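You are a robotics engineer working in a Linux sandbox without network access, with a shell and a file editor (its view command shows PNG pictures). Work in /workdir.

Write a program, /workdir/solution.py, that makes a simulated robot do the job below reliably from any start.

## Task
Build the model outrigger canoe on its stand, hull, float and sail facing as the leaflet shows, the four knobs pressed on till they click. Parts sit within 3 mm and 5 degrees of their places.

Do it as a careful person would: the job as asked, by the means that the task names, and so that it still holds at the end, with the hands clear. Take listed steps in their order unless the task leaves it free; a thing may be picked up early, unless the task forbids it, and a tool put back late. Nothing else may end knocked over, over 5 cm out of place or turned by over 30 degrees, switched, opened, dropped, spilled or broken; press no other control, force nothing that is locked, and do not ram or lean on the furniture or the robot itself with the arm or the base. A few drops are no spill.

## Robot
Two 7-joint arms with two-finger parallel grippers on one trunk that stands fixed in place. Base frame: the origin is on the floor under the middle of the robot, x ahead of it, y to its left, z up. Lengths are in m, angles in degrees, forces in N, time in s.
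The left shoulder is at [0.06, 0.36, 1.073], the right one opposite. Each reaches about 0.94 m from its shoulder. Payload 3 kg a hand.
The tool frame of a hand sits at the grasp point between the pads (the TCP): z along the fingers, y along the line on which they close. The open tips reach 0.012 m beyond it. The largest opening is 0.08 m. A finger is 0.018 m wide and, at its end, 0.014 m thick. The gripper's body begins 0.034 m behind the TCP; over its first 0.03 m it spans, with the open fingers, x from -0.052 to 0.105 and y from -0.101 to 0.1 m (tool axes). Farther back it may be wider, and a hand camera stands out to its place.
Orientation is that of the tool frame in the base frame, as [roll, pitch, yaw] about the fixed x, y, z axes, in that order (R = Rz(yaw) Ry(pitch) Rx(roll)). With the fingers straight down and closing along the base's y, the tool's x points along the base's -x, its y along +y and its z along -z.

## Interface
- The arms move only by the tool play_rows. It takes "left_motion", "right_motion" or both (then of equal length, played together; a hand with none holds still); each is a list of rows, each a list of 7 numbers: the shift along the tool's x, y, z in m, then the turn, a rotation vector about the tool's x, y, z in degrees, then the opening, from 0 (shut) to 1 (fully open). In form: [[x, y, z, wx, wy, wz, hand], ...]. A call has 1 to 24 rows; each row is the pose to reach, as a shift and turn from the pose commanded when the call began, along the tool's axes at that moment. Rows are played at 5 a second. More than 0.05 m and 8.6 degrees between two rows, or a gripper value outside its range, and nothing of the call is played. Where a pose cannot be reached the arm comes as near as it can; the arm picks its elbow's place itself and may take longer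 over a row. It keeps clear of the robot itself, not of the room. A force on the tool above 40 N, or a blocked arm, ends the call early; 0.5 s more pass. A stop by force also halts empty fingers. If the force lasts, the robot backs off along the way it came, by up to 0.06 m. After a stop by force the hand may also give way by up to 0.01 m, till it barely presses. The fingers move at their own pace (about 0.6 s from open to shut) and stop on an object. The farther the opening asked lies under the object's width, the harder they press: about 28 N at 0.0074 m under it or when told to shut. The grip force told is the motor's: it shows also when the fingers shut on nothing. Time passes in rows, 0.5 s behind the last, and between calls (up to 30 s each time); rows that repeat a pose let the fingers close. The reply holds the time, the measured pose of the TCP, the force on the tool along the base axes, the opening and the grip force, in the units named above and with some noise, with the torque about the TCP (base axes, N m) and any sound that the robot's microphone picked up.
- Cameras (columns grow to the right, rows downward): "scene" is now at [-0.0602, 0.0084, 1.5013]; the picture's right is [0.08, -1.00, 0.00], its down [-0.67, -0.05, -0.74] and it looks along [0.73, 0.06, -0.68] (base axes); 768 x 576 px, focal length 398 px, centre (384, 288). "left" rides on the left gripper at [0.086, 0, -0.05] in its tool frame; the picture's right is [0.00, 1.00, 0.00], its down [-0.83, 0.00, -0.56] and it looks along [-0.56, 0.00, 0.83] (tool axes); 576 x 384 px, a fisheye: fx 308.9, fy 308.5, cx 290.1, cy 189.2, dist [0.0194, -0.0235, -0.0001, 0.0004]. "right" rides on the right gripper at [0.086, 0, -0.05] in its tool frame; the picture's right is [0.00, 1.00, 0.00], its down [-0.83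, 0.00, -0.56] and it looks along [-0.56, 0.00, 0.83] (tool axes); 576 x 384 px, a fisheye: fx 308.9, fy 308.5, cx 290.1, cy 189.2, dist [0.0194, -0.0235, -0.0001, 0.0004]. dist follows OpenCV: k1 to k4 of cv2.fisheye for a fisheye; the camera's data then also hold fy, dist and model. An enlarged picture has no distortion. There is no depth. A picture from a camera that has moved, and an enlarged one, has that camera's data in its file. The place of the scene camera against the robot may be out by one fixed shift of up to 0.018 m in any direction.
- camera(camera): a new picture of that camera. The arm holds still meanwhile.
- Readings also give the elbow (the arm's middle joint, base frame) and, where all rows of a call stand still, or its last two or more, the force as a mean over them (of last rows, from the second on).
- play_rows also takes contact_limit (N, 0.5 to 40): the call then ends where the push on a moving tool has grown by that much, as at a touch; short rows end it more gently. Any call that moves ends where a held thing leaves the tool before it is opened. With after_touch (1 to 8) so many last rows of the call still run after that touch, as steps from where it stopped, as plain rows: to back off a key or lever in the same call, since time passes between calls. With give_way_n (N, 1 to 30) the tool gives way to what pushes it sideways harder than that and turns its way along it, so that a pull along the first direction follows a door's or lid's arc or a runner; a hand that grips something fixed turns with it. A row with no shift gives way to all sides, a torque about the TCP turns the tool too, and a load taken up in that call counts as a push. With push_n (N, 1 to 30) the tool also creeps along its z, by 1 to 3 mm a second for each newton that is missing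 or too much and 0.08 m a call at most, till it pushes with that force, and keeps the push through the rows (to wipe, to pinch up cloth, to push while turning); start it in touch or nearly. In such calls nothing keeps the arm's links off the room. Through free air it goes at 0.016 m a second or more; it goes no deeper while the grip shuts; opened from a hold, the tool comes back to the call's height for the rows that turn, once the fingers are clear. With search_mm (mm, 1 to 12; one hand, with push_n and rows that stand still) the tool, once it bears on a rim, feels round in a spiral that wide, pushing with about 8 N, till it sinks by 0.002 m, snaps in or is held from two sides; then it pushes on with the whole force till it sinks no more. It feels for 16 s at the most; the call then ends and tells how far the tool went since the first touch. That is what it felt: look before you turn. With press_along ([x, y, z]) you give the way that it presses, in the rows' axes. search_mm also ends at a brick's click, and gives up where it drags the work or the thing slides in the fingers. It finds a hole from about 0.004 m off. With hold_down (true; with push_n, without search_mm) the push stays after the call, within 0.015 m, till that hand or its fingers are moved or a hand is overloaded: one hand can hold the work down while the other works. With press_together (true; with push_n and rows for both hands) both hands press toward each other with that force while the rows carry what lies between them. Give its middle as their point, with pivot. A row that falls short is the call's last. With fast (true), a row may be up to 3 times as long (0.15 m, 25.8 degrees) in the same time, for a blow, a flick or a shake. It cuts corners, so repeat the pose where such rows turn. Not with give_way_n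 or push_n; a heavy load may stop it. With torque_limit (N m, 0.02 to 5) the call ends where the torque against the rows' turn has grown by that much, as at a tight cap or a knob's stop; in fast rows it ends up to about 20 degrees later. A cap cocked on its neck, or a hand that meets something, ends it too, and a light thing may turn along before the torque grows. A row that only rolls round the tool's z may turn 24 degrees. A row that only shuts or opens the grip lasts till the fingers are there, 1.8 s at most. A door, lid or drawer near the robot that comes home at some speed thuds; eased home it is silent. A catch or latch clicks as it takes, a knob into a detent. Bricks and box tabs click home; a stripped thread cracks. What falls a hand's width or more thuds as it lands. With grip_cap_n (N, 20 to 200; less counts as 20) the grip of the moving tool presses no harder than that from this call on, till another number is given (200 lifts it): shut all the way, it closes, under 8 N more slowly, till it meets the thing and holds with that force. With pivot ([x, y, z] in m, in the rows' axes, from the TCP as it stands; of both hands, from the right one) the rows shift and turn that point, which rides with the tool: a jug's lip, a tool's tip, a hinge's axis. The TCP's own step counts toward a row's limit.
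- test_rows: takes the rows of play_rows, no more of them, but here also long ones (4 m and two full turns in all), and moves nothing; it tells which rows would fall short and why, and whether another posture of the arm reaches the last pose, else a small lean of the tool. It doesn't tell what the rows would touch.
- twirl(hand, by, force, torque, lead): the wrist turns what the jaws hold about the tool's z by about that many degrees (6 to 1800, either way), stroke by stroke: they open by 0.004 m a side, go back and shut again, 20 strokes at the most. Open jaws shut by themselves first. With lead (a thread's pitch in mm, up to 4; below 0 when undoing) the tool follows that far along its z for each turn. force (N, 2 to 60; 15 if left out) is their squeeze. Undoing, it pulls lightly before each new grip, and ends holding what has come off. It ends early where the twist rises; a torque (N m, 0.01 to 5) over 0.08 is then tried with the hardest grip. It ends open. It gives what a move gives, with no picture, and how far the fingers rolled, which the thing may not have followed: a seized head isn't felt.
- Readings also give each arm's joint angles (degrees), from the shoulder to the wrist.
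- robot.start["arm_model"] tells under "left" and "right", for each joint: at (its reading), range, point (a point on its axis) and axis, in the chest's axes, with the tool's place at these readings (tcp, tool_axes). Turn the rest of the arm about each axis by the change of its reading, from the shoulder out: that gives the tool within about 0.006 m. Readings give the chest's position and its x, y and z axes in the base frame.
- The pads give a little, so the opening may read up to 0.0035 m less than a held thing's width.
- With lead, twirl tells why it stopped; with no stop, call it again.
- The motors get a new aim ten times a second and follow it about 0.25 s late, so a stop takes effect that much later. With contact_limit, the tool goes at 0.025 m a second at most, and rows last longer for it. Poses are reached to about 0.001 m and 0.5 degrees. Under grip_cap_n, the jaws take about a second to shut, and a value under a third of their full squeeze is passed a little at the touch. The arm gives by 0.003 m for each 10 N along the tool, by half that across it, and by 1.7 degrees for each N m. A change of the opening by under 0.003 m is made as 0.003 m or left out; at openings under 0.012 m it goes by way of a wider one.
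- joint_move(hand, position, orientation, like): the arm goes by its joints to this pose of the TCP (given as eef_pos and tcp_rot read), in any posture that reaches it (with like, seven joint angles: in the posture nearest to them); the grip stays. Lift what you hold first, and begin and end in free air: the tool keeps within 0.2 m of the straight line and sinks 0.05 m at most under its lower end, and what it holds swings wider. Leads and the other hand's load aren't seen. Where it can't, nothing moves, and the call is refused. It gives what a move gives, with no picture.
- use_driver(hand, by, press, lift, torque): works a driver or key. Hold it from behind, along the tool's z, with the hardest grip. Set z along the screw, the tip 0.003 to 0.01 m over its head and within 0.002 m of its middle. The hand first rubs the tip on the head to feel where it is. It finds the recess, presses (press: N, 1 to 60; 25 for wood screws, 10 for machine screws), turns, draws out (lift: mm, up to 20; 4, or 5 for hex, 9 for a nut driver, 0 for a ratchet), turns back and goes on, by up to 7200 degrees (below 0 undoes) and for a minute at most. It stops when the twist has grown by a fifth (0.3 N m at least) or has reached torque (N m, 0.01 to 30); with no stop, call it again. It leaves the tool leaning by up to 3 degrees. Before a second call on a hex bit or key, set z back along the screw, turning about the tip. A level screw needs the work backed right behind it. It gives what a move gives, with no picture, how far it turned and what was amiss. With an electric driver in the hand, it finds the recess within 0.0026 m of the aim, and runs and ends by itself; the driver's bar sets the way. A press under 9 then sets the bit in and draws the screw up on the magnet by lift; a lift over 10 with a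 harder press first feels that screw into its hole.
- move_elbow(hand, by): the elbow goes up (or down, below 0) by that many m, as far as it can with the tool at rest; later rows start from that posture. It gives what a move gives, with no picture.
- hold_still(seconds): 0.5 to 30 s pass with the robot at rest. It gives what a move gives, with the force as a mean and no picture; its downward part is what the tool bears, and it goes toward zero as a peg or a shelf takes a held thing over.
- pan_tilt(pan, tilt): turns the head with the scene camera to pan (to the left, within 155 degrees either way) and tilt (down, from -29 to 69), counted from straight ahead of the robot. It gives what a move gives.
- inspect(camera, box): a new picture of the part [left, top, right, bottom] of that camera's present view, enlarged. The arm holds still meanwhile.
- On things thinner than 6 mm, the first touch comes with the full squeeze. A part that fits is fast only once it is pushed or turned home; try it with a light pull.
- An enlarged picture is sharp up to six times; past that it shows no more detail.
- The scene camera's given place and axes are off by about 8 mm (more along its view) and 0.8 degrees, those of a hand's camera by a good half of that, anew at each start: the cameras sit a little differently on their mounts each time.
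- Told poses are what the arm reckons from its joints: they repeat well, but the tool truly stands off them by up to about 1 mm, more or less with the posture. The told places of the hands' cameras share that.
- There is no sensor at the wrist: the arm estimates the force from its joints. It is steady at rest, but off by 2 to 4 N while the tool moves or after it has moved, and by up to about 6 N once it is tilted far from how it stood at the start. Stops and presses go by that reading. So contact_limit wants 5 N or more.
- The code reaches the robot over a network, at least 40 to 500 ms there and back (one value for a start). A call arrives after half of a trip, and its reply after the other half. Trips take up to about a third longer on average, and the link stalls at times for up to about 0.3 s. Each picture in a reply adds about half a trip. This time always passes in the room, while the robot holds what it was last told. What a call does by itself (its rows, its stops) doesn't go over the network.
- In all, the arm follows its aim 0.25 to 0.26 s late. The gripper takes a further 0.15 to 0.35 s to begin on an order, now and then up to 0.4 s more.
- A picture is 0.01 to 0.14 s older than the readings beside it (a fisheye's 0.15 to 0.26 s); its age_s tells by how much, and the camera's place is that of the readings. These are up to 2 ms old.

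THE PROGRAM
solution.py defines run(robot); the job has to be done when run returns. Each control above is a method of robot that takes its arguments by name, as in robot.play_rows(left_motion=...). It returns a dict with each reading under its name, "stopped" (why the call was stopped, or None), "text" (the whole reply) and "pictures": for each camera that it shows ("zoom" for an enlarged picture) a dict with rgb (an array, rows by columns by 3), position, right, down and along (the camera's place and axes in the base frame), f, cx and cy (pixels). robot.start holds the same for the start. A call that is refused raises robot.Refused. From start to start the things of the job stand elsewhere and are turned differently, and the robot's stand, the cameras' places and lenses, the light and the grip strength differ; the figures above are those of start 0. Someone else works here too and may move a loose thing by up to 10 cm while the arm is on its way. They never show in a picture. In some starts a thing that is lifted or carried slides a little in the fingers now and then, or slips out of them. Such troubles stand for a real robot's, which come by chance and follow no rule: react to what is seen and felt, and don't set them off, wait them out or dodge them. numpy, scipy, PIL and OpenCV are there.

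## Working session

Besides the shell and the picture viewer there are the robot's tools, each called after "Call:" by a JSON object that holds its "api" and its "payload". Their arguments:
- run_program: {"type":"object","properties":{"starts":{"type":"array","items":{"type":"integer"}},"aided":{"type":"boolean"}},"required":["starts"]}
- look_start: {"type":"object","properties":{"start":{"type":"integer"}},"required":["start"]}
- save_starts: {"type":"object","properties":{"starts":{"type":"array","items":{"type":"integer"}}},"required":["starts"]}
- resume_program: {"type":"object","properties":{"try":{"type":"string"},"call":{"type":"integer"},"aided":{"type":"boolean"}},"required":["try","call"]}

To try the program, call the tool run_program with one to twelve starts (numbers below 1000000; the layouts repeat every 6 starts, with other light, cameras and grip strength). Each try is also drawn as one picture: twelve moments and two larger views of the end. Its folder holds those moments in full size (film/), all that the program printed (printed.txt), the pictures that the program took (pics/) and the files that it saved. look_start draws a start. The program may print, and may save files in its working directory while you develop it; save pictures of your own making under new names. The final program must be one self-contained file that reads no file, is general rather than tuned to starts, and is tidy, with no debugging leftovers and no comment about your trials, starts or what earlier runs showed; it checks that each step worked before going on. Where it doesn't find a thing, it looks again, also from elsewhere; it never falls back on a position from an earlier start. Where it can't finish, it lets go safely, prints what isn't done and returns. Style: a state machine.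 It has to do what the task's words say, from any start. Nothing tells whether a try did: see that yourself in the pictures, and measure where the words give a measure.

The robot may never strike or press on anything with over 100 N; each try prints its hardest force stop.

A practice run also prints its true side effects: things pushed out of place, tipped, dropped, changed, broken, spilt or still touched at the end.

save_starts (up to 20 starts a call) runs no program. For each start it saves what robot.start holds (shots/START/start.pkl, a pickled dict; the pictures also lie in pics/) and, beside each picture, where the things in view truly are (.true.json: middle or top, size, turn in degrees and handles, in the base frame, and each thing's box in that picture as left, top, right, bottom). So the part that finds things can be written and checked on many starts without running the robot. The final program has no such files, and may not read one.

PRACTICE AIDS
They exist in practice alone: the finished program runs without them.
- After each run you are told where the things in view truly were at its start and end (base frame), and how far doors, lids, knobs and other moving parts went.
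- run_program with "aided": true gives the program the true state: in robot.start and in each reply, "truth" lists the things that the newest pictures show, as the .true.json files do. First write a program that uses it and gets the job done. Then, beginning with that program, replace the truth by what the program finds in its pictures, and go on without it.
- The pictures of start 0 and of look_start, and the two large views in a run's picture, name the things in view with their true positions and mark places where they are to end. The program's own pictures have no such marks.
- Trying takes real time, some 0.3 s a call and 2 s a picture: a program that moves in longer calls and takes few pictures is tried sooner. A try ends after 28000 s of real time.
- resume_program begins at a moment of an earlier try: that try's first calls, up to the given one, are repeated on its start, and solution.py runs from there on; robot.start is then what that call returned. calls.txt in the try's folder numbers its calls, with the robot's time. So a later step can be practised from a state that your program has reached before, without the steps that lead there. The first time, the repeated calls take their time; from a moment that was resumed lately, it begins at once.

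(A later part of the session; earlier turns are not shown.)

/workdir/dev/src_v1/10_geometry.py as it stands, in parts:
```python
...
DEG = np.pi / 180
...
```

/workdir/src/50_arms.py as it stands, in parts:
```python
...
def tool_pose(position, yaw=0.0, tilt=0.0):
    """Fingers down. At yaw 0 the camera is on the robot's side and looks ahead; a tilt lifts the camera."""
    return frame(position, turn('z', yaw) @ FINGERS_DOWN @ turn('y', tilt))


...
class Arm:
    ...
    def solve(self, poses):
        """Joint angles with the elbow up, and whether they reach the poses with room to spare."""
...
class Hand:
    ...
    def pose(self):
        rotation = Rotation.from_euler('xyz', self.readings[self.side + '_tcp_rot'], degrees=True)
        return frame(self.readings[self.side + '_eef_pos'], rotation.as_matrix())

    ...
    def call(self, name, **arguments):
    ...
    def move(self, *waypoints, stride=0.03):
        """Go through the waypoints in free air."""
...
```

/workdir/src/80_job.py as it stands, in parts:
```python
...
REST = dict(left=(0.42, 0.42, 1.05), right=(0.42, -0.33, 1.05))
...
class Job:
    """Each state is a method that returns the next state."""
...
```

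```bash
cd /workdir && cat src/80_job.py
```

```text
# --------------------------------------------------------- the state machine

REST = dict(left=(0.42, 0.42, 1.05), right=(0.42, -0.33, 1.05))
LOOKOUTS = [dict(left=(0.55, 0.29, 1.12), right=(0.53, -0.16, 1.13)),
            dict(left=(0.66, 0.42, 1.1), right=(0.62, -0.02, 1.12)),
            dict(left=(0.62, 0.12, 1.1), right=(0.6, -0.34, 1.12))]
HALVES = dict(left=(-0.12, 0.62), right=(-0.52, 0.25))
HOVER, ENTRY = 2.5 * MM, 4 * MM
TIGHT = ('cover', 'seat', 'sail')
PROBES = [(0, 0), (0, 0), (1, 0), (-1, 0), (0, 1), (0, -1), (2, 0), (-2, 0)]
PRESS_LIMIT = 35
MOST_TROUBLES = 8


def say(*words):
    print(*words, flush=True)


class Job:
    """Each state is a method that returns the next state."""

    def __init__(self, robot):
        readings = dict(robot.start)
        self.hands = {side: Hand(robot, side, readings) for side in ('left', 'right')}
        self.room = Room()
        self.stand_home = self.work_place = None
        self.hand = self.thing = self.step = self.plan = self.spare_place = None
        self.probe = self.troubles = 0

    def run(self):
        state = self.calibrate
        while state:
            try:
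                state = state()
            except Trouble as trouble:
                say('Trouble:', trouble)
                self.troubles += 1
                state = self.recover if self.troubles < MOST_TROUBLES else self.give_up

    # ---- moving

    def other(self, hand):
        return self.hands['left' if hand.side == 'right' else 'right']

    def travel(self, hand, target):
        hand.move(*self.room.route(hand, target), stride=0.02 if hand.load else 0.04)

    def rest(self, hand):
        if not hand.load and apart(hand.pose, tool_pose(REST[hand.side]))[0] > 0.02:
            self.travel(hand, tool_pose(REST[hand.side]))

    def grasp(self, thing, make_plan):
        """Look at the thing from close by and grip it; the plan is checked anew for the pose that is seen."""
        plan = make_plan(None)
        for _ in range(3):
            if plan is None:
                break
            hand = plan.hand
            self.rest(self.other(hand))
            hand.opening = plan.width + spare_to_grip(thing.kind)
            self.travel(hand, raised(thing.pose @ plan.grip, 0.045))
            self.find(hand.look(thing.corners, 0.15), thing, on_table(thing.kind))
            former, plan = plan, make_plan(plan)
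            if plan and plan.choice == former.choice:
                return self.close_in(thing, plan)
        raise Trouble(f'no grip on the {thing.kind} holds up at a closer look')

    def close_in(self, thing, plan):
        hand = plan.hand
        hand.move(raised(thing.pose @ plan.grip, 0.025))
        self.find(hand.look(thing.corners, 0.12), thing, on_table(thing.kind, 1, 1))
        hand.move(raised(thing.pose @ plan.grip, 0.012), stride=0.012)
        hand.move(thing.pose @ plan.grip, stride=0.006)
        seen = inverse(hand.pose) @ thing.pose
        hand.grip(0)
        if abs(hand.width - plan.width + 1 * MM) > 2.5 * MM:
            raise Lost(f'the fingers shut on {hand.width / MM:.0f} mm, not on the {thing.kind}')
        in_tool = inverse(plan.grip)
        in_tool[[0, 2], 3] = seen[[0, 2], 3]
        hand.load = Load(thing, in_tool, hand.width)
        self.plan = plan
        return hand

    def lift(self, hand):
        """Draw the load up along its own axis, and see how it hangs in the fingers."""
        thing = hand.load.thing
        hand.move(shifted(hand.pose, thing.pose[:3, 2] * 0.04 if thing.kind == 'sail' else UP * 0.02), stride=0.008)
        self.find_load(hand.look(thing.corners, 0.2), hand)

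    def release(self, hand, rise):
        kind, hand.load = hand.load.thing.kind, None
        hand.grip(hand.width + MM + spare_to_release(kind))
        hand.move(raised(hand.pose, rise), stride=0.01)

    # ---- looking

    def find(self, view, thing, spread):
        """Update a thing's pose from the view; it has to be about where it is expected."""
        if thing.kind == 'stand' or (thing.step and thing.step.base == 'stand'):
            rest = self.room.height + PLATE * MM * (thing.kind != 'stand')
            self.room.shift(thing, flat(*thing.pose[:2, 3], rest, yaw_of(thing.pose)))
        fit = sight(view, thing, spread, self.room.scene(thing))
        if fit.quality < 0.5 or (fit.colour < 0.1 and thing not in self.room.built()):
            raise Lost(f'the {thing.kind} is not where it was')
        self.room.shift(thing, fit.pose)
        return fit

    def find_load(self, view, hand):
        """Update how the load lies in the fingers: it slides along the pads and swings between them."""
        thing, axes = hand.load.thing, hand.pose[:3, :3]
        lever = thing.pose[:3, 3] - hand.pose[:3, 3]
        fits = []
        for mm, degrees in (((1, 0.4, 1), (0.6, 1.5, 1)), ((5, 0.7, 5), (2, 10, 3))):
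            fits.append(sight(view, thing, spread_of(mm, degrees, axes, lever), self.room.scene(thing)))
            if fits[0].quality > 0.7:
                break
        fit = max(fits, key=lambda fit: fit.quality + fit.colour)
        if not convincing(fit):
            raise Lost(f'the {thing.kind} is not seen in the fingers')
        thing.pose, hand.load.in_tool = fit.pose, inverse(hand.pose) @ fit.pose

    def look_at_joint(self, mm, lean=0.25):
        """Update the poses of the load and of its base from one picture."""
        hand, step = self.hand, self.step
        around = np.array(list(itertools.product((-1, 1), repeat=3))) * (0.09, 0.09, 0)
        joint = carry(self.goal(), step.joint)
        if step.kind == 'sail':
            return self.look_at_foot(joint + UP * step.depth, mm)
        view = hand.look(np.r_[self.thing.corners, joint + around])
        self.find_load(view, hand)
        for kind in {'boom': ('hull', 'float'), 'hull': ()}.get(step.kind, (step.base,)):
            give = 0.15 if kind == 'stand' else lean
            self.find(view, self.room.the(kind), spread_of([mm, mm, 0.4 + give], [give, give, mm / 2]))

    def look_at_foot(self, hole, mm):
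        """The mast's foot hangs far below the camera, so it takes a much enlarged picture."""
        hand, sail, hull = self.hand, self.thing, self.room.the('hull')
        view = hand.look([hole, sail.pose[:3, 3]], 0.16)
        self.find(view, hull, on_table('hull', mm, 0.2))
        spread = spread_of(0.2, (0.3 * mm, 0.3 * mm, 0.5), lever=sail.pose[:3, 3] - hand.pose[:3, 3])
        fit = sight(view, sail, spread, self.room.scene(sail))
        if not convincing(fit):
            raise Lost('the foot of the mast is not seen')
        sail.pose, hand.load.in_tool = fit.pose, inverse(hand.pose) @ fit.pose

    # ---- planning

    def bases(self):
        return {kind: self.room.the(kind).pose for kind in ('stand', 'hull', 'float') if self.room.all(kind)}

    def goal(self):
        return self.step.goal(self.bases(), TWISTS.get(self.step.kind, (0,))[self.plan.goal])

    def miss(self):
        """How far the load's joint is off its place, along the axes of the room."""
        return carry(self.thing.pose, self.step.joint) - carry(self.goal(), self.step.joint)

    def stand_is_far(self):
        return len(self.room.built()) == 1 and apart(self.room.the('stand').pose, self.work_place)[0] > 0.025

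    def track(self):
        """The stand all along its way to the work place, and the whole canoe there."""
        stand = self.room.the('stand').pose
        if not self.stand_is_far():
            return canoe(stand, STEPS)
        way = [Thing('stand', between(stand, self.work_place, share)) for share in (0, 0.3, 0.6)]
        return way + canoe(self.work_place, STEPS)

    def plan_step(self, thing, step, without=(), keep=None):
        """A plan for the step with this thing, among the things as they will stand when its turn comes."""
        room, hands, earlier = self.room, list(self.hands.values()), STEPS[:STEPS.index(step)]
        built = room.built()
        if self.stand_is_far() or step is not self.step:
            built = canoe(self.work_place if self.stand_is_far() else room.the('stand').pose, earlier)
        gone = {other.kind for other in earlier + [step]} if step is not self.step else ()
        rest = [other for other in room.others(thing, *room.built(), *without) if other.kind not in gone]
        bases = {other.kind: other.pose for other in built}
        goals = [step.goal(bases, twist) for twist in TWISTS.get(step.kind, (0,))]
        if step.kind == 'hull' and self.stand_is_far():
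            return room.plan([self.hands['right']], thing, goals, step.depth, room.built() + rest, built + rest, keep)
        return room.plan(hands, thing, goals, step.depth, built + rest, keep=keep)

    def next_step_for(self, thing):
        done = [other.step for other in self.room.things]
        return next(step for step in STEPS if step.kind == thing.kind and step not in done)

    def find_spare_place(self, thing):
        """A free place to which the thing can be taken, and from which it can be fitted."""
        room, hands = self.room, list(self.hands.values())
        if room.plan(hands, thing, [None]) is None:
            return None
        for place in room.free_places(thing, room.others(thing) + self.track())[:60]:
            if room.plan(hands, thing, [place]):
                if self.plan_step(Thing(thing.kind, place), self.next_step_for(thing), [thing]):
                    return place
        return None

    def in_the_way(self, thing):
        """Whether the stand would run into the thing, or the canoe would shut it in."""
        gap = cKDTree(cloud_of(self.track())).query(thing.cloud, distance_upper_bound=0.15)[0].min()
        return gap < 0.012 or (gap < 0.15 and self.plan_step(thing, self.next_step_for(thing)) is None)

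    # ---- states

    def calibrate(self):
        for side, hand in self.hands.items():
            hand.move(tool_pose(LOOKOUTS[0][side]), stride=0.04)
            hand.calibrate()
        return self.survey

    def survey(self):
        """Find all things that aren't built in, from further lookouts where some are missing."""
        room = self.room
        kept = room.all('leaflet') + (room.built() if len(room.built()) > 1 else [])
        for number in range(len(LOOKOUTS)):
            views = []
            for side, hand in self.hands.items():
                hand.opening = 0.0
                self.travel(hand, tool_pose(LOOKOUTS[number][side], tilt=-18))
                hand.grip(0)
                views.append(hand.look([(x, y, room.height) for x in (0.5, 1.0) for y in HALVES[side]], 0))
            if room.front is None:
                measure_table(room, views)
            if number == 0:
                room.things = kept
            take_stock(room, views)
            if len(room.things) == sum(KIT.values()):
                break
        if self.stand_home is None:
            self.stand_home = room.the('stand').pose
            self.work_place = flat(room.front + 0.1, self.stand_home[1, 3] - 0.025, room.height, -90)
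        return self.choose

    def choose(self):
        """The next step in the leaflet's order, and the part for it; first, though, what has to be set aside."""
        room = self.room
        done = [thing.step for thing in room.things]
        self.step = next((step for step in STEPS if step not in done), None)
        if self.step is None:
            return self.return_stand
        parts = [thing for thing in room.loose() if thing.kind == self.step.kind]
        if not parts:
            raise Lost(f'no {self.step.kind} is in sight')
        if self.step.kind == 'hull':
            for thing in room.loose():
                if thing.kind != 'hull' and self.in_the_way(thing):
                    self.thing, self.spare_place = thing, self.find_spare_place(thing)
                    if self.spare_place is not None:
                        return self.pick_aside
        plans = [(self.plan_step(thing, self.step), thing) for thing in parts]
        if any(plan for plan, _ in plans):
            self.thing = min((pair for pair in plans if pair[0]), key=lambda pair: pair[0].cost)[1]
            return self.pick
        neighbours = [other for other in room.loose() if other not in parts and other.kind != 'sail'
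                      and any(self.plan_step(thing, self.step, [other]) for thing in parts)]
        for thing in parts + neighbours:
            self.thing, self.spare_place = thing, self.find_spare_place(thing)
            if self.spare_place is not None:
                return self.pick_aside
        raise Trouble(f'no grip serves the {self.step.name}')

    def pick_aside(self):
        hands = list(self.hands.values())
        self.hand = self.grasp(self.thing, lambda keep: self.room.plan(hands, self.thing, [self.spare_place], keep=keep))
        self.lift(self.hand)
        return self.put_down

    def put_down(self):
        """Set the load down on the table: at the spare place, or at any other that the hand can serve."""
        room, hand, thing = self.room, self.hand, self.thing
        points, opening = cloud_of(room.others(thing)), hand.width + spare_to_release(thing.kind)
        places = [] if self.spare_place is None else [self.spare_place]
        places += room.free_places(thing, room.others(thing) + self.track() * (thing.kind != 'hull'))[:400]
        self.spare_place = None
        place = next((place for place in places if room.approach(
            hand, raised(place, MM) @ inverse(hand.load.in_tool), opening, points, 0.03) is not None), None)
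        if place is None:
            raise Trouble(f'there is no free place for the {thing.kind}')
        self.travel(hand, raised(place, 0.015) @ inverse(hand.load.in_tool))
        self.find_load(hand.look(thing.corners, 0.2), hand)
        hand.move(raised(place, 0.006) @ inverse(hand.load.in_tool), stride=0.006)
        hand.sink(thing.pose[2, 3] - place[2, 3])
        self.release(hand, 0.04)
        thing.pose = place
        self.find(hand.look(thing.corners, 0.15), thing, on_table(thing.kind))
        return self.survey if self.troubles else self.choose

    def pick(self):
        self.spare_place = None
        self.hand = self.grasp(self.thing, lambda keep: self.plan_step(self.thing, self.step, keep=keep))
        self.lift(self.hand)
        return self.draw_stand if self.stand_is_far() else self.bring

    def draw_stand(self):
        """The far cradle is out of reach: while one hand holds the hull aside, the other slides the stand near."""
        room, hand, stand, plan = self.room, self.other(self.hand), self.room.the('stand'), self.plan
        points, in_tool = cloud_of(room.others(self.thing)), self.hand.load.in_tool
        asides = [flat(room.front + x, self.work_place[1, 3] - 0.36, room.height + z, -90) @ inverse(in_tool)
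                  for z in (0.035, 0.07) for x in (0.08, 0.04, 0)]
        self.travel(self.hand, max(asides, key=lambda pose: room.approach(
            self.hand, pose, self.hand.width, points, 0.03) is not None))
        self.grasp(stand, lambda keep: room.plan([hand], stand, [self.work_place], keep=keep))
        self.plan = plan
        target = self.work_place @ inverse(hand.load.in_tool)
        hand.move(raised(target, hand.pose[2, 3] - target[2, 3]), stride=0.01)
        self.release(hand, 0.1)
        self.find(hand.look(stand.corners), stand, on_table('stand'))
        self.rest(hand)
        return self.bring

    def bring(self):
        hand, step = self.hand, self.step
        if step.kind == 'hull':
            stand, sightings = self.room.the('stand'), []
            for side in (-0.17, 0.08):
                self.travel(hand, self.goal() @ flat(0.02, side, 0.09) @ inverse(hand.load.in_tool))
                sightings.append(self.find(hand.look(stand.corners), stand, spread_of([2, 2, 0.5], [0.15, 0.15, 1])))
            stand.pose = between(sightings[0].pose, sightings[1].pose, 0.5)
        self.travel(hand, raised(self.goal(), step.depth + 0.02) @ inverse(hand.load.in_tool))
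        if step.kind == 'sail':
            self.find_load(hand.look(self.thing.corners), hand)
        self.look_at_joint(2.5)
        self.probe = 0
        return self.align

    def align(self):
        """Hold the part just over its place, square to it."""
        hand, height = self.hand, self.step.depth + HOVER
        for _ in range(3):
            hand.move(raised(self.goal(), height + 3 * MM) @ inverse(hand.load.in_tool), stride=0.006)
            self.look_at_joint(0.8)
            distance, angle = apart(self.thing.pose, raised(self.goal(), height + 3 * MM))
            if distance < 2 * MM and angle < 0.7:
                break
        play = (0.4 if self.step.kind in TIGHT else 1) * MM
        aim = turn('z', heading(hand.pose) / DEG) @ np.r_[np.array(PROBES[self.probe]) * (play + 0.2 * MM), height]
        for gain in (1, 0.8, 0.6, 0.6, 0.6, 0.6, 0.6, 0.6):
            hand.hop((aim - self.miss()) * (gain, gain, 1))
            if np.linalg.norm((self.miss() - aim)[:2]) < 0.6 * play:
                break
        return self.enter

    def enter(self):
        """Lower the part a little way in; where it stays on the rim, try again close by."""
        hand, step = self.hand, self.step
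        short = hand.sink(self.miss()[2] - (step.depth - ENTRY) * (step.base != 'stand'))
        self.look_at_joint(0.8, 1.5)
        if self.miss()[2] < step.depth - 2.8 * MM and short < 2.5 * MM:
            return self.seat
        hand.move(raised(hand.pose, 0.008 + max(short, 0)), stride=0.004)
        self.probe += 1
        if self.probe == len(PROBES):
            raise Trouble(f'the {step.name} does not go in')
        self.look_at_joint(1.5)
        return self.align

    def seat(self):
        hand, knob = self.hand, self.step.kind == 'knob'
        short = hand.sink(self.miss()[2] - (2 if knob else 0.5) * MM)
        if short > 1.5 * MM:
            hand.move(raised(hand.pose, short - MM), stride=0.004)
        self.release(hand, 0.02 if knob else 0.04)
        return self.press if knob else self.check

    def press(self):
        """A knob would slide in the pads, so it is pressed home with the shut fingertips."""
        hand, knob = self.hand, self.thing
        hand.grip(0)
        knob.pose = raised(self.goal(), 1.5 * MM)
        self.find(hand.look(knob.corners, 0.3), knob, spread_of([1.5, 1.5, 0.3], 1))
        top = carry(self.goal(), (0, 0, knob.shape.high[2]))
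        hand.move(tool_pose(top + UP * 0.0175, heading(hand.pose) / DEG), stride=0.004)
        if not hand.press(PRESS_LIMIT):
            raise Trouble(f'the {self.step.name} did not click')
        hand.move(raised(hand.pose, 0.03), stride=0.01)
        return self.check

    def check(self):
        """See that the part sits in its place; one that doesn't counts as loose again."""
        thing, step = self.thing, self.step
        thing.pose = self.goal()
        view = self.hand.look(thing.corners, 0.3)
        if step.base != 'stand':
            self.find(view, self.room.the(step.base), on_table('hull', 1, 0.5))
        thing.pose = self.goal()
        self.find(view, thing, spread_of([1, 1, 2], [2, 2, 1]))
        distance, angle = apart(thing.pose, self.goal())
        if distance > 3.5 * MM or angle > 3.5:
            say(f'The {step.name} is {distance / MM:.1f} mm and {angle:.1f} degrees off its place.')
            self.troubles += 1
            return self.choose if self.troubles < MOST_TROUBLES else self.give_up
        if step.base != 'stand':
            thing.pose = self.goal()
        thing.step, self.troubles = step, 0
        return self.choose

    def return_stand(self):
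        """Slide the stand back to where it stood, with two fingertips against its near edge."""
        room, stand = self.room, self.room.the('stand')
        points, way = cKDTree(cloud_of(room.others(*room.built()))), []
        for share in np.linspace(0, 1, 31):
            pose = between(stand.pose, self.stand_home, share)
            if points.query(cloud_of(canoe(pose, STEPS)), distance_upper_bound=0.02)[0].min() < 0.01:
                break
            way.append(pose)
        pusher = tool_pose((0, -0.094, 0.0175), -90, 30)
        behind = stand.pose @ flat(0, -0.01, 0) @ pusher
        hand = next((hand for hand in self.hands.values() if way and room.approach(
            hand, behind, FULL_OPENING, cloud_of(room.others(*room.built())), 0.05) is not None
            and hand.arm.solve(np.array(way) @ pusher)[1].all()), None)
        if hand is None:
            say('The stand stays near the robot: there is no free way back.')
            return self.finish
        self.rest(self.other(hand))
        hand.opening = FULL_OPENING
        self.travel(hand, shifted(behind, 0.06 * -behind[:3, 2]))
        hand.move(behind, stride=0.01)
        hand.move(stand.pose @ pusher, stride=0.003)
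        hand.move(way[-1] @ pusher, stride=0.005)
        room.shift(stand, way[-1])
        hand.move(way[-1] @ flat(0, -0.03, 0.01) @ pusher, shifted(way[-1] @ pusher, (-0.1, 0, 0.12)), stride=0.01)
        self.find(hand.look(stand.corners), stand, on_table('stand', 10, 4))
        return self.finish

    def finish(self):
        for hand in self.hands.values():
            self.rest(hand)
        say('The canoe is built.')
        return None

    def recover(self):
        """Free the hands, put down what is still held, and look at the table anew."""
        for hand in self.hands.values():
            load = hand.load
            if load and (hand.width < load.width - 5 * MM or load.thing.kind == 'stand'):
                if load.thing.kind != 'stand':
                    self.room.things.remove(load.thing)
                hand.load = None
            if not hand.load and hand.opening == 0 and hand.width > 2 * MM:
                hand.grip(hand.width + 0.008)
            if hand.pose[2, 3] < 1.0:
                hand.move(raised(hand.pose, 0.05), stride=0.01)
        return self.put_down if self.hand and self.hand.load else self.survey

    def give_up(self):
        done = [thing.step for thing in self.room.things]
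        say('Not done:', ', '.join(step.name for step in STEPS if step not in done))
        return None


def run(robot):
    Job(robot).run()
```

```bash
cd /workdir && cat dev/hooks.py dev/lib.py dev/build.py dev/show.py dev/sim.py; ls runs | tail -12; ls runs/029_start12 | head -40
```

```text
# ======== development hooks (not part of the final program) ========
import pickle, time, traceback
from PIL import Image
np.set_printoptions(precision=2,suppress=True,linewidth=170)
_LOG=open('log.txt','w',buffering=1); _N=dict(call=0,view=0,job=None,last=None)
def _log(*a): print(*a,file=_LOG)
def _mm(d): return (d*[1e3,1e3,1e3,1/DEG,1/DEG,1/DEG]).round(2)
_say=say
def say(*w):
    _log('SAY',*[x for x in w if '\n' not in str(x)])
    if not str(w[0]).startswith((' ','time')) and '\n' not in str(w[0]): _say(*w)
_call=Hand.call
def _c(self,name,**kw):
    r=_call(self,name,**kw); _N['call']+=1
    if name!='inspect':
        m=kw.get(self.side+'_motion'); t=r['text']; extra=[l for l in t.split('\n') if not l.startswith(('left_','right_','time_s','chest','head pan','left j','right j'))]
        _log(f"c{_N['call']} {r['time_s']} {name} {self.side[0]}",len(m) if m else '',{k:v for k,v in kw.items() if 'motion' not in k} or '',(self.pose[:3,3]*1e3).round(1),'yaw %.0f'%(heading(self.pose)/DEG),'F',self.force,'w %.1f g %.0f'%(self.width*1e3,r[self.side+'_grip_force']),'j3 %.0f j7 %.0f ey %.2f'%(*(self.joints[[2,6]]/DEG),r[self.side+'_elbow'][1]),' | '.join(extra))
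    return r
Hand.call=_c
def _flush():
    v=_N['last']
    if v is None: return
    _N['last']=None; im=v.rgb.copy()
    for kind,pose,scene,_ in v.fits:
        for u,w in Outline(v,SHAPES[kind],pose,scene,4).pixels: cv2.circle(im,(int(u*16),int(w*16)),8,(0,255,0),-1,cv2.LINE_AA,4)
    Image.fromarray(im).save('v%03d.jpg'%v.n,quality=88)
    pickle.dump(dict(png=cv2.imencode('.png',v.rgb)[1],f=v.f,cx=v.centre[0]+.5,cy=v.centre[1]+.5,pose=v.pose,tcp=v.tcp,width=v.width,side=v.side,things=v.things,fits=[(k,p,e) for k,p,s,e in v.fits],call=v.call),open('v%03d.pkl'%v.n,'wb'))
_look=Hand.look
def _l(self,*a,**k):
    _flush(); v=_look(self,*a,**k); _N['view']+=1; v.n=_N['view']; v.fits=[]; v.tcp=self.pose; v.width=self.width; v.side=self.side; v.call=_N['call']; _N['last']=v
    v.things=[(t.kind,t.pose,t.step and t.step.name) for t in _N['job'].room.things]; _log(f"c{_N['call']} view {v.n} {self.side} f={v.f:.0f}"); return v
Hand.look=_l
_sight=sight
def sight(view,thing,spread,scene):
    f=_sight(view,thing,spread,scene); view.fits.append((thing.kind,f.pose,scene,(thing.pose,spread)))
    if _N['job'].state_name not in('survey',): _log(f'   fit {thing.kind} q {f.quality:.2f} c {f.colour:.2f} n {f.points:.0f} d',_mm(difference(f.pose,thing.pose)),'sd %.2f'%(1e3*np.sqrt(np.diag(f.spread))[:3].max()),'at',(f.pose[:3,3]*1e3).round(1),'%.1f'%yaw_of(f.pose),(f.pose[:2,2]/DEG).round(1))
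    return f

def _wrap(name):
    fn=getattr(Job,name)
    def w(self):
        self.state_name=name; _log(f"== {name} {self.step.name if self.step else ''} (call {_N['call']}, {time.process_time():.0f}s cpu)")
        pickle.dump(_snapshot(self),open(f"s{_N['call']:04d}_{name}.pkl",'wb'))
        r=fn(self)
        if name=='survey':
            for t in self.room.things: _log('   ',t.kind,(t.middle*1e3).round(),round(yaw_of(t.pose)),round(lean_of(t.pose)),t.step and t.step.name)
            _log('    table',self.room.height,self.room.front,self.room.right,self.room.left)
        return r
    w.__name__=name; setattr(Job,name,w)
import inspect as _insp
_src=[n for n,f in vars(Job).items() if callable(f)]
for _n in _src[_src.index('calibrate'):]: _wrap(_n)
def _snapshot(job):
    def enc(x):
        if isinstance(x,Hand): return ('H',x.side)
        if isinstance(x,Step): return ('S',STEPS.index(x))
        if isinstance(x,Thing): return ('T',job.room.things.index(x)) if x in job.room.things else None
        if isinstance(x,Plan): return ('P',{k:enc(v) for k,v in vars(x).items()})
        if isinstance(x,Load): return ('L',{k:enc(v) for k,v in vars(x).items()})
        return ('V',x)
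    return dict(things=[{k:enc(v) for k,v in vars(t).items()} for t in job.room.things],room={k:v for k,v in vars(job.room).items() if k!='things'},
        job={k:enc(v) for k,v in vars(job).items() if k not in('hands','room') and not callable(v)},hands={s:dict(mount=enc(h.mount),opening=enc(h.opening),load=enc(h.load)) for s,h in job.hands.items()},
        start={k:v for k,v in _N['start'].items() if k in('arm_model','chest position','chest axes')},lens={s:{k:(v if k!='rgb' else np.zeros(v.shape[:2]+(0,))) for k,v in h.lens.items()} for s,h in job.hands.items()},call=_N['call'],
        readings={k:v for k,v in job.hands['left'].readings.items() if k.startswith(('left','right'))})
def _restore(job,snap):
    def dec(e):
        if e is None: return None
        t,x=e
        return job.hands[x] if t=='H' else STEPS[x] if t=='S' else job.room.things[x] if t=='T' else Plan(**{k:dec(v) for k,v in x.items()}) if t=='P' else Load(**{k:dec(v) for k,v in x.items()}) if t=='L' else x
    vars(job.room).update(snap['room']); job.room.things=[Thing(**{k:dec(v) for k,v in t.items()}) for t in snap['things']]
    for k,v in snap['job'].items(): setattr(job,k,dec(v))
    for s,d in snap['hands'].items():
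        for k,v in d.items(): setattr(job.hands[s],k,dec(v))
_RESUME=None
def run(robot):
    snap=None
    if _RESUME:
        import base64; snap=pickle.loads(base64.b64decode(_RESUME))
        robot.start.update(snap['start']); robot.start['pictures']=snap['lens']; _N['call']=snap['call']
    _N['start']=robot.start; job=_N['job']=Job(robot); job.state_name=''
    if snap:
        _restore(job,snap); job.calibrate=getattr(job,job.state_name)
    try: job.run()
    except Exception: _log(traceback.format_exc()); raise
    finally: _flush()
import pickle, glob, os, sys, time
from PIL import Image
def _load(*names):
    for n in names:
        exec(compile(open(n).read(),n,'exec'),globals())
def load(f): return pickle.load(open(f,'rb'))
_load(*sorted(glob.glob('/workdir/src/*.py')))
np.set_printoptions(precision=3,suppress=True,linewidth=200)
def draw(view,scene,k=1,im=None,col=(0,255,0)):
    if im is None: im=cv2.resize(view.rgb,None,fx=k,fy=k,interpolation=cv2.INTER_CUBIC)
    for pr in scene:
        o=Outline(view,pr[0],pr[1],[q for q in scene if q is not pr],spacing=4)
        for u,v in (o.pixels+0.5)*k-0.5: cv2.circle(im,(int(round(u*16)),int(round(v*16))),10,col,-1,cv2.LINE_AA,4)
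    return im
def grid(ims,cols,f='/workdir/pics/m.png'):
    w=max(i.shape[1] for i in ims); h=max(i.shape[0] for i in ims)
    W=np.zeros((h*((len(ims)+cols-1)//cols),w*cols,3),np.uint8)
    for k,i in enumerate(ims): W[(k//cols)*h:(k//cols)*h+i.shape[0],(k%cols)*w:(k%cols)*w+i.shape[1]]=i
    Image.fromarray(W).save(f)
def told_pose(picture):
    axes = np.column_stack([picture['right'], picture['down'], picture['along']])
    return frame(picture['position'], Rotation.from_matrix(axes).as_matrix())
def tcp_of(p):
    h='left' if p['name'][0]=='l' else 'right'; r=p['read']
    return frame(r[h+'_eef_pos'],Rotation.from_euler('xyz',r[h+'_tcp_rot'],degrees=True).as_matrix()), r[h+'_grip_width']
NOM=frame((0.086,0,-0.0507),Rotation.from_matrix(np.c_[[0,1,0],[-.8273,0,-.5618],[-.5618,0,.8273]]).as_matrix())
def mmdeg(d): return d*[1e3,1e3,1e3,1/DEG,1/DEG,1/DEG]
import json
KIND={'canoe stand':'stand','canoe hull':'hull','outrigger float':'float','canoe sail':'sail','deck cover':'cover','canoe seat':'seat','cross boom':'boom','boom knob':'knob','mast holder':'holder','leaflet':'leaflet'}
def truth(s):
    out={}
    for f in glob.glob(f'/workdir/shots/{s}/pics/*.true.json'):
        for t in json.load(open(f))['things']:
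            k=KIND.get(t['name'])
            if k and t['centre'][0]<1.12: out[(k,tuple(t['centre']))]=t
    res=[]
    for (k,c),t in out.items():
        m=SHAPES[k].middle*[1,1,0]
        p=flat(c[0],c[1],0.74,t['yaw'])@frame(-m)
        if k=='sail':
            h=[u for (kk,_),u in out.items() if kk=='holder']; p=flat(*h[0]['centre'][:2],0.7475,t['yaw']) if h else raised(p,0.0075)
        res.append((k,p))
    return res
def cover_shape_(w):
    cov=Shape(); s=w*500
    for e in(-1,1):
        cov.box((-12,12),sorted((e*(s-2),e*(s+17))),(-9,12),'x'); cov.prism([(-13,e*(s+5)),(13,e*(s+5)),(13,e*(s+30)),(-13,e*(s+30))],-36,-6,'x')
    cov.box((-25,25),(-101,101),(-100,-32),'x'); return cov.finish()
def view_of(run,n):
    d=load(glob.glob(f'/workdir/runs/{run}*')[0]+f'/v{n:03d}.pkl')
    v=View(dict(rgb=cv2.imdecode(d['png'],1),f=d['f'],cx=d['cx'],cy=d['cy']),d['pose'],[(gripper_cover(d['width']),d['tcp'])]); v.d=d
    return v
class _R:
    class Refused(Exception): pass
def job_from(path):
    snap=load(glob.glob(path)[0]); r=_R(); r.start=dict(snap['start'],pictures=snap['lens'],**snap['readings'])
    src=open('/workdir/dev/hooks.py').read(); i=src.index('def _restore'); j=src.index('_RESUME=None'); exec(src[i:j],globals())
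    job=Job(r); _restore(job,snap); return job
"""build.py [final] | [resume snapshot.pkl] [extra files]"""
import glob,sys,base64
text=''.join(open(f).read() for f in sorted(glob.glob('/workdir/src/*.py'))).rstrip()+'\n'
args=sys.argv[1:]
if args[:1]!=['final']:
    text+='\n\n'+open('/workdir/dev/hooks.py').read()
    for a in args:
        if a.endswith('.pkl'): text+='\n_RESUME=%r\n'%base64.b64encode(open(a,'rb').read())
        else: text+='\n\n'+open(a).read()
open('/workdir/solution.py','w').write(text); compile(text,'solution.py','exec'); print(text.count('\n'),'lines')
"""show.py run cols n n n  -> pics/m.png"""
import sys,glob,numpy as np
from PIL import Image,ImageDraw
d=glob.glob(f'/workdir/runs/{sys.argv[1]}*')[0]; cols=int(sys.argv[2]); ims=[]
for a in sys.argv[3:]:
    if a.startswith('r'):
        import pickle,cv2; im=Image.fromarray(cv2.imdecode(pickle.load(open(f'{d}/v{int(a[1:]):03d}.pkl','rb'))['png'],1))
    else: im=Image.open(f'{d}/v{int(a):03d}.jpg')
    ImageDraw.Draw(im).text((4,4),a,fill=(255,255,0)); ims.append(im)
W=Image.new('RGB',(576*cols,576*((len(ims)+cols-1)//cols)))
for k,i in enumerate(ims): W.paste(i,(k%cols*576,k//cols*576))
if W.width>1500: W=W.resize((1500,W.height*1500//W.width),Image.LANCZOS)
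W.save('/workdir/pics/m.png')
"""sim.py first last [v]: planning-only runs on real (0-5) and jittered (>=100) layouts"""
exec(open('/workdir/dev/lib.py').read())
snap=load('/workdir/runs/023_start0/s0214_pick.pkl')
RANGES=dict(stand=[(812,88,-90,22,18,13)],hull=[(648,57,-90,32,32,11)],holder=[(808,-250,180,35,40,30)],float=[(865,272,0,90,10,6)],
 cover=[(850,350,180,85,15,35),(810,455,0,90,18,40)],seat=[(660,335,-90,65,45,35),(740,385,-90,90,60,40)],boom=[(815,-92,0,60,28,12),(820,-155,0,45,18,10)],
 knob=[(640,-200,0,65,60,180),(660,-220,0,65,70,180),(690,-140,0,80,85,180),(730,-220,0,80,80,180)])
def layout(s):
    if s<100:
        T=dict(); L=[Thing(k,p) for k,p in truth(s)]
        sail=[t for t in L if t.kind=='sail'][0]
        if not any(t.kind=='holder' for t in L):
            sail.pose=flat(0.861-0.059*.99,-0.255+0.009,0.7475,171); L.append(Thing('holder',raised(sail.pose,-0.0075)))
        if not any(t.kind=='leaflet' for t in L): L.append(Thing('leaflet',flat(1.045,0.025,0.74,-90)))
        return L
    r=np.random.default_rng(s)
    L=[Thing('leaflet',flat(1.045,0.025,0.74,-90))]
    for k,rs in RANGES.items():
        for x,y,a,dx,dy,da in rs:
            for n in range(300):
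                u=r.uniform(-1,1,3); p=flat((x+u[0]*dx)*MM,(y+u[1]*dy)*MM,0.74,a+u[2]*da)@frame(-SHAPES[k].middle*[1,1,0])
                new=[Thing(k,p)]+([Thing('sail',raised(p,0.0075))] if k=='holder' else [])
                if cKDTree(cloud_of([t for t in L if t.kind!='sail'])[:,:2]).query(new[0].cloud[:,:2])[0].min()>(0.018 if k not in('stand',) else 0.002): break
            else: return layout(s+100000)
            L+=new
    if s>=1000:  # somebody moves a thing
        for n in range(300):
            t=L[r.integers(len(L))]
            if t.kind in('leaflet','stand','holder','sail'): continue
            a=r.uniform(0,6.28); d=r.uniform(0.03,0.1); p=shifted(t.pose,(d*np.cos(a),d*np.sin(a),0)); c=Thing(t.kind,p).cloud
            if c[:,0].min()>0.54 and cKDTree(cloud_of([o for o in L if o is not t and o.kind!='sail'])[:,:2]).query(c[:,:2])[0].min()>0.015: t.pose=p; break
    return L
class Robot:
    class Refused(Exception): pass
    def __init__(s): s.start=dict(snap['start'],pictures=snap['lens'],**snap['readings'])
def setpose(h,p):
    h.readings[h.side+'_eef_pos']=p[:3,3]; h.readings[h.side+'_tcp_rot']=Rotation.from_matrix(p[:3,:3]).as_euler('xyz',degrees=True)
    if h.load: h.load.thing.pose=p@h.load.in_tool
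def play(self,poses,**o):
    if not self.arm.solve(np.array(poses))[1].all(): J.notes.append('IK!'+J.trace[-1])
    setpose(self,poses[-1]); w=self.opening
    if w==0 and self.load: w=self.load.width
    elif w==0 and getattr(J,'closing',None): w=J.closing-0.001; J.closing=None
    self.readings[self.side+'_grip_width']=w
    return dict(stopped=None,text='snap')
Hand.play=play; Hand.look=lambda *a,**k:None; Hand.calibrate=lambda s:None
Job.find=lambda s,v,t,sp:Fit(t.pose,sp); Job.find_load=Job.look_at_joint=lambda *a,**k:None
_ci=Job.close_in
def ci(s,t,p): s.closing=p.width; s.trace.append(f'[{p.hand.side[0]}{p.choice[1]//len(TILTS)}/{TILTS[p.choice[1]%len(TILTS)]}]'); return _ci(s,t,p)
Job.close_in=ci
def measure_table(room,views): room.front,room.right,room.left=0.525,-0.535,0.69
def take_stock(room,views): room.things+=[t for t in J.world if t not in room.things]
def say(*w): J.notes.append(' '.join(map(str,w)))
_src=[n for n,f in vars(Job).items() if callable(f)]
def _wrap(n):
    f=getattr(Job,n)
    def w(s):
        if n in('pick','pick_aside','drag','recover','return_stand'): s.trace.append(n.replace('pick','p')+':'+(s.thing.kind if s.thing else ''))
        if n=='recover': s.troubles+=4
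        return f(s)
    setattr(Job,n,w)
for n in _src[_src.index('calibrate'):]: _wrap(n)
def plot(L,f='/workdir/pics/m.png'):
    im=np.full((500,1100,3),255,np.uint8)
    for t in L:
        for p in t.cloud: cv2.circle(im,(int((0.55-p[1])*1000),int((1.0-p[0])*1000)),1,(int(min(255,(p[2]-.74)*2500)),100,0 if not t.step else 255),-1)
    Image.fromarray(im).save(f)
if __name__=='__main__':
  for s in range(int(sys.argv[1]),int(sys.argv[2])+1):
    J=Job(Robot()); J.world=layout(s); J.notes=[]; J.trace=['']; t0=time.time()
    for side,h in J.hands.items(): setpose(h,tool_pose(REST[side]))
    J.run(); ok='The canoe is built.' in J.notes
    print(s,'OK' if ok else 'FAIL',round(time.time()-t0),[n[:60] for n in dict.fromkeys(J.notes) if n!='The canoe is built.'],' '.join(J.trace) if len(sys.argv)>3 else [t for t in J.trace if t.startswith(('p_a','drag'))],flush=True)
    if not ok and len(sys.argv)>3: plot(J.room.things)
023_start0
024_start0
025_start0
026_start0
027_start0
028_start0
029_start12
029_start13
029_start14
029_start15
029_start16
029_start17
calls.txt
film
film.png
log.txt
pics
printed.txt
s0000_calibrate.pkl
s0010_survey.pkl
s0016_choose.pkl
s0016_pick.pkl
s0026_draw_stand.pkl
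s0040_bring.pkl
s0047_align.pkl
s0051_enter.pkl
s0055_align.pkl
s0058_enter.pkl
s0062_align.pkl
s0065_enter.pkl
s0069_align.pkl
s0073_enter.pkl
s0075_seat.pkl
s0078_check.pkl
s0079_choose.pkl
s0079_pick.pkl
s0089_bring.pkl
s0091_recover.pkl
s0092_survey.pkl
s0105_recover.pkl
s0105_survey.pkl
s0118_recover.pkl
s0119_survey.pkl
s0132_recover.pkl
s0132_survey.pkl
s0145_recover.pkl
s0145_survey.pkl
s0158_recover.pkl
s0158_survey.pkl
s0171_recover.pkl
s0171_survey.pkl
s0184_give_up.pkl
```

View /workdir/start0/pics/000_scene.png

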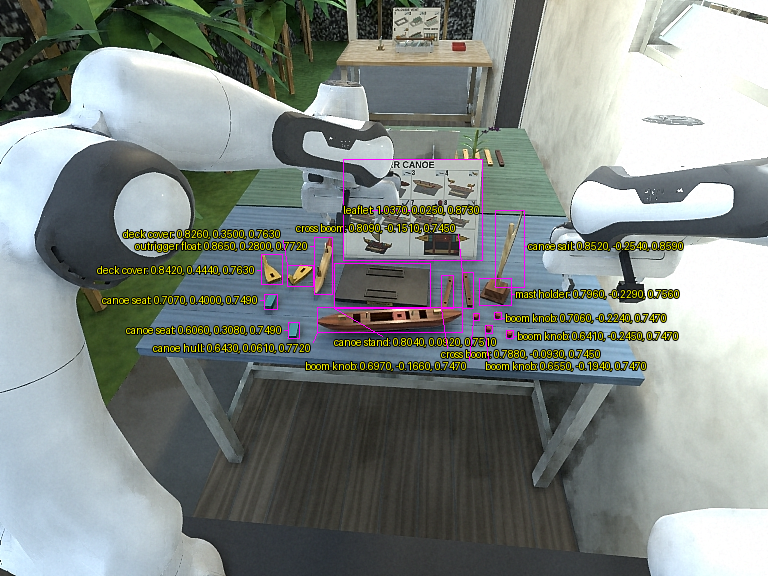

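```bash
cd /workdir && for s in 12 13 14 15 16 17; do echo "--- $s"; grep -E "^c[0-9]+ [0-9.]+ play_rows r" runs/029_start$s/log.txt | awk '{for(i=1;i<=NF;i++) if($i=="j3") printf "%s ", $(i+1)}'; echo; grep -E "^c[0-9]+ [0-9.]+ play_rows l" runs/029_start$s/log.txt | awk '{for(i=1;i<=NF;i++) if($i=="j3") printf "%s ", $(i+1)}'; echo; done; sed -n 1,60p runs/029_start14/log.txt | cut -c1-190
```

```text
--- 12
16 16 16 18 18 19 18 18 18 18 18 19 14 24 25 18 19 18 18 18 18 18 18 18 18 18 18 18 18 18 18 18 18 18 18 18 18 7 24 24 33 33 25 25 34 34 34 26 27 36 36 28 28 38 38 30 30 40 40 32 32 42 42 32 32 43 43 
0 0 0 1 1 -10 4 4 2 2 2 3 3 4 -12 -3 -3 -3 -3 -3 -3 9 13 15 11 11 2 2 16 7 7 -2 -2 12 4 4 -5 -5 9 2 2 -8 -8 7 0 0 -10 -10 4 -2 -2 -12 -12 2 -4 -4 -15 -15 -1 
--- 13
12 12 12 14 14 8 8 8 7 7 8 14 13 13 13 15 10 10 10 10 10 10 9 4 5 5 6 6 
1 1 1 2 2 -10 5 5 6 6 6 6 6 
--- 14
11 11 11 13 13 -2 8 6 6 5 5 6 20 -39 -38 -38 -38 -34 64 80 141 141 145 144 145 145 145 144 114 129 130 131 131 126 56 56 47 46 45 44 44 45 63 63 71 48 45 44 44 44 47 57 57 144 142 142 143 143 142 125 136 129 132 140 141 141 141 141 142 142 142 139 48 64 64 47 64 64 47 64 64 47 64 63 47 63 63 47 64 64 47 64 63 47 
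2 2 2 3 3 0 6 6 6 6 6 6 -16 -23 -23 -22 -22 -25 -28 -18 -18 -27 -18 -18 -28 -18 -17 -27 -12 -11 -11 -11 -11 -11 -11 -13 -28 -55 -12 -8 -8 -5 -5 -5 -10 -9 -9 -8 -8 -8 -8 -9 -4 -3 -2 -2 -2 -2 -4 -9 -12 -12 -12 -12 -12 -12 -12 -11 -11 -11 -11 -7 -6 -6 -6 -6 -9 -19 -20 -20 -19 -19 -20 -20 -20 -20 -20 -20 -20 -19 -19 -19 -19 -19 -22 -20 -24 -20 -20 -25 -28 -23 -22 -27 -30 -26 -26 -30 -33 -29 -29 -32 -36 -31 -31 -34 -39 -35 -35 -37 -42 -37 -37 -40 
--- 15
13 13 13 15 15 17 17 16 16 16 16 18 13 24 24 18 18 18 18 18 18 18 18 6 22 22 31 31 8 24 24 34 34 12 29 29 39 39 16 35 35 46 46 20 39 39 53 53 25 45 45 62 62 30 51 50 113 113 125 
0 1 1 2 2 -9 4 4 4 4 4 2 2 2 -12 -3 -3 -3 -3 -3 -3 16 15 14 13 13 13 13 14 -8 -7 -7 -7 -7 -7 -7 6 17 16 16 16 16 16 16 16 16 16 16 16 17 25 24 24 24 24 24 14 -11 -15 -14 -14 -14 -14 -14 -14 -14 -15 -8 -8 -8 -8 -8 -8 10 20 21 21 21 21 21 21 21 21 21 21 21 20 20 22 14 13 15 24 24 17 17 17 19 29 29 23 23 22 21 25 36 36 32 32 28 25 30 42 42 41 41 34 40 50 50 58 58 43 50 58 58 88 88 139 132 141 141 113 113 
--- 16
10 10 10 12 12 10 10 9 10 10 10 9 7 6 6 6 7 25 25 24 24 24 24 29 23 34 33 24 26 26 26 26 26 26 26 16 34 33 45 45 19 38 38 52 52 25 44 44 61 61 30 50 50 68 67 32 53 53 108 108 35 54 54 107 107 35 55 55 107 107 35 
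3 3 3 4 4 -8 5 5 5 5 5 4 4 6 -9 -0 -0 -0 -0 -0 -0 18 16 15 15 15 15 15 17 1 2 2 2 2 2 12 20 20 20 20 20 20 20 19 19 20 25 25 24 24 24 25 10 -7 -11 -11 -11 -11 -11 -11 -11 -11 -11 -11 -11 -10 -10 -12 8 8 8 14 14 5 5 9 9 14 14 6 6 9 10 17 17 9 9 11 12 19 19 12 12 13 14 22 22 14 14 14 15 23 23 16 16 16 16 18 25 25 18 18 19 
--- 17
14 14 14 16 16 17 16 16 16 16 16 19 14 25 25 18 19 18 18 18 18 18 18 19 7 23 23 6 23 23 6 22 22 7 23 23 6 23 22 6 22 22 7 23 23 6 
1 1 1 3 3 -9 4 5 5 5 5 3 3 4 -11 -2 -2 -2 -2 -2 -2 17 15 13 13 12 12 12 15 -7 -7 -7 -7 -7 -7 -7 5 18 17 17 17 17 17 18 29 28 28 27 27 28 14 -11 -14 -13 -13 -13 -13 -13 -13 -13 -13 -13 -14 8 9 10 19 19 8 9 18 18 7 8 17 17 6 8 16 16 6 7 15 15 5 6 14 14 4 5 13 13 4 
== calibrate  (call 0, 0s cpu)
c1 1.2 play_rows l 3  [ 549.8  290.2 1119.6] yaw -0 F [ 0.8 -0.7  0.3] w 80.2 g 0 j3 2 j7 8 ey 0.36 
c2 2.2 play_rows l 2  [ 549.8  290.4 1119.9] yaw -0 F [ 0.1 -0.8  0.5] w 80.2 g 0 j3 2 j7 8 ey 0.36 
c3 view 1 left f=324
c4 4.2 play_rows l 2  [ 549.8  290.3 1119.8] yaw -0 F [ 0.  -1.   0.9] w 19.8 g 0 j3 2 j7 8 ey 0.36 
c5 view 2 left f=578
c6 6.9 play_rows r 5  [ 529.3 -160.3 1129.7] yaw -0 F [-1.8 -0.4 -1.7] w 80.2 g 0 j3 11 j7 22 ey -0.34 
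c7 8.0 play_rows r 2  [ 529.6 -160.4 1129.6] yaw -0 F [-1.7 -0.5 -1.3] w 80.2 g 0 j3 11 j7 22 ey -0.34 
c8 view 3 right f=324
c9 10.0 play_rows r 2  [ 529.6 -160.4 1129.6] yaw -0 F [-1.8 -0.5 -1.3] w 19.8 g 0 j3 11 j7 22 ey -0.34 
c10 view 4 right f=578
== survey  (call 10, 2s cpu)
c11 12.6 play_rows l 3  [ 549.8  289.8 1120.1] yaw 0 F [1.8 0.2 1.2] w 0.0 g 23 j3 3 j7 10 ey 0.36 
c12 13.6 play_rows l 2  [ 549.6  289.8 1120.2] yaw -0 F [1.8 0.2 1.3] w 0.0 g 23 j3 3 j7 10 ey 0.36 
c13 view 5 left f=286
c14 15.9 play_rows r 3  [ 530.4 -158.9 1130.4] yaw -0 F [-3.6 -0.4  0. ] w 0.0 g 23 j3 13 j7 27 ey -0.34 
c15 16.9 play_rows r 2  [ 530.4 -158.9 1130.3] yaw -0 F [-3.6 -0.4 -0.1] w 0.0 g 22 j3 13 j7 27 ey -0.34 
c16 view 6 right f=286
    stand [810.  77. 751.] -87 0 None
    hull [672.  27. 772.] -91 0 None
    leaflet [1031.   14.  873.] -91 0 None
    holder [ 798. -247.  756.] -9 0 None
    sail [ 859. -256.  858.] 171 2 None
    float [952. 273. 772.] 5 0 None
    cover [894. 451. 763.] 29 0 None
    cover [785. 358. 763.] 177 0 None
    seat [660. 367. 749.] 114 0 None
    seat [649. 298. 749.] 75 0 None
    boom [ 804. -115.  745.] -2 0 None
    boom [ 826. -167.  745.] 6 0 None
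    knob [612. -62. 747.] 124 0 None
    knob [ 621. -210.  747.] 37 0 None
    knob [ 706. -279.  747.] 51 0 None
    knob [ 671. -232.  747.] 66 0 None
    table 0.74 0.5231072745441683 -0.5351453188476177 0.6924359812805604
== choose  (call 16, 11s cpu)
== pick_aside hull (call 16, 13s cpu)
c17 29.5 play_rows r 6  [ 419.8 -331.1 1050.3] yaw -0 F [-1.3  0.1 -1.1] w 0.0 g 23 j3 -2 j7 6 ey -0.37 
c18 34.9 play_rows l 20  [722.8 271.4 958. ] yaw -129 F [-0.3 -0.7  0.9] w 36.1 g 0 j3 0 j7 -121 ey 0.33 
c19 37.9 play_rows l 12  [862.2 264.1 810.5] yaw -175 F [-0.3  0.   1.3] w 36.1 g 0 j3 6 j7 -164 ey 0.33 
c20 view 7 left f=283
   fit float q 0.76 c 0.88 n 264 d [ 0.82  0.75 -0.02 -0.    0.01 -0.13] sd 0.10 at [951.6 273.1 740. ] 5.0 [0. 0.]
c21 39.6 play_rows l 1  [863.2 265.3 789.3] yaw -175 F [ 0.  -0.2  1.3] w 36.1 g 0 j3 6 j7 -164 ey 0.33 
c22 view 8 left f=273
   fit float q 0.52 c 0.80 n 290 d [ 0.88  0.32 -0.08  0.   -0.    0.11] sd 0.10 at [952.5 273.5 739.9] 5.1 [ 0. -0.]
c23 41.5 play_rows l 2  [863.9 266.4 777.1] yaw -175 F [ 1.4 -1.5  1.9] w 36.1 g 0 j3 6 j7 -164 ey 0.33 
c24 42.7 play_rows l 3  [864.1 264.7 765. ] yaw -175 F [-0.1 -0.2  1. ] w 36.1 g 0 j3 6 j7 -164 ey 0.33 
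c25 44.1 play_rows l 2  [864.1 264.7 764.7] yaw -175 F [-0.1  0.   0.5] w 21.3 g 30 j3 6 j7 -164 ey 0.33 
c26 45.3 play_rows l 3  [863.5 264.9 784.7] yaw -175 F [ 0.4 -0.1  0.6] w 21.3 g 29 j3 6 j7 -164 ey 0.33 
c27 view 9 left f=233
   fit float q 0.91 c 0.76 n 287 d [-1.88  0.54 -2.01  0.02  1.21  0.49] sd 0.23 at [950.1 273.3 757.4] 5.6 [1.7 0.1]
== put_down hull (call 27, 16s cpu)
c28 52.3 play_rows l 20  [799.5 414.  871.5] yaw -66 F [ 0.6 -0.2 -1.6] w 20.9 g 29 j3 -16 j7 -70 ey 0.34 
c29 55.7 play_rows l 14  [761.9 505.4 780.1] yaw -1 F [ 0.9 -1.6  0.7] w 20.9 g 29 j3 -23 j7 -22 ey 0.37 
c30 view 10 left f=234
   fit float q 0.88 c 0.98 n 285 d [ 0.59  0.03 -2.4  -0.05 -1.43  0.  ] sd 0.22 at [675.  505.9 752.1] 179.7 [-2.   0.2]
c31 57.4 play_rows l 2  [760.1 504.7 770.5] yaw -0 F [0.4 0.6 1.5] w 20.9 g 29 j3 -23 j7 -20 ey 0.37 
c32 58.8 play_rows l 4  [760.3 504.9 764.4] yaw -0 F [ 0.9 -0.6  1.5] w 20.9 g 29 j3 -22 j7 -20 ey 0.37 
c33 60.2 play_rows l 2  [760.2 504.9 764.4] yaw -0 F [ 0.9 -0.4  1.8] w 28.9 g 0 j3 -22 j7 -20 ey 0.37 
c34 61.8 play_rows l 5  [760.1 504.4 804.7] yaw -0 F [-0.1 -0.7  0. ] w 28.9 g 0 j3 -25 j7 -21 ey 0.37 
```

```bash
cd /workdir && cat > dev/x.py <<'EOF'
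def run(robot):
    _N['start']=robot.start; job=_N['job']=Job(robot); job.state_name=''
    h=job.hands['right']; L=job.hands['left']
    def show(t,r=None):
        j,ok=h.arm.solve(h.pose[None])
        print(t,h.readings['time_s'],(h.pose[:3,3]*1e3).round(1),(h.joints/DEG).round(),'ik',(j[0]/DEG).round(),r and r['stopped'])
    def jm(p):
        j,ok=h.arm.solve(p[None])
        return h.call('joint_move',hand='right',position=[float(v) for v in p[:3,3]],orientation=[float(v) for v in Rotation.from_matrix(p[:3,:3]).as_euler('xyz',degrees=True)],like=[float(v) for v in j[0]/DEG])
    L.move(tool_pose(REST['left']),stride=0.04)
    for k in range(2):
        for p in ((0.53,-0.16,1.13),(0.62,-0.02,1.12),(0.6,-0.34,1.12)):
            h.move(tool_pose(p,tilt=-18),stride=0.04)
    show('drifted')
    r=jm(h.pose); show('jm in place',r); print(r['text'][:150])
    for k in range(2):
        for p in ((0.53,-0.16,1.13),(0.62,-0.02,1.12),(0.6,-0.34,1.12)):
            h.move(tool_pose(p,tilt=-18),stride=0.04)
    h.move(tool_pose((0.62,-0.1,0.9)),stride=0.04)
    show('drifted')
    r=h.call('move_elbow',hand='right',by=0.1); show('elbow up',r); print(r['text'][:150])
    r=h.call('move_elbow',hand='right',by=-0.02); show('elbow down',r)
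    r=jm(h.pose); show('jm in place',r)
    r=jm(tool_pose(REST['right'])); show('jm rest',r)
    r=jm(tool_pose((0.66,0.0,0.95),90)); show('jm far',r)
    r=jm(tool_pose((0.6,-0.3,0.92),-60)); show('jm far',r)
    r=jm(tool_pose((0.6,-0.3,0.92),170)); show('jm far',r)
EOF
python3 dev/build.py dev/x.py
```

```text
1812 lines
```

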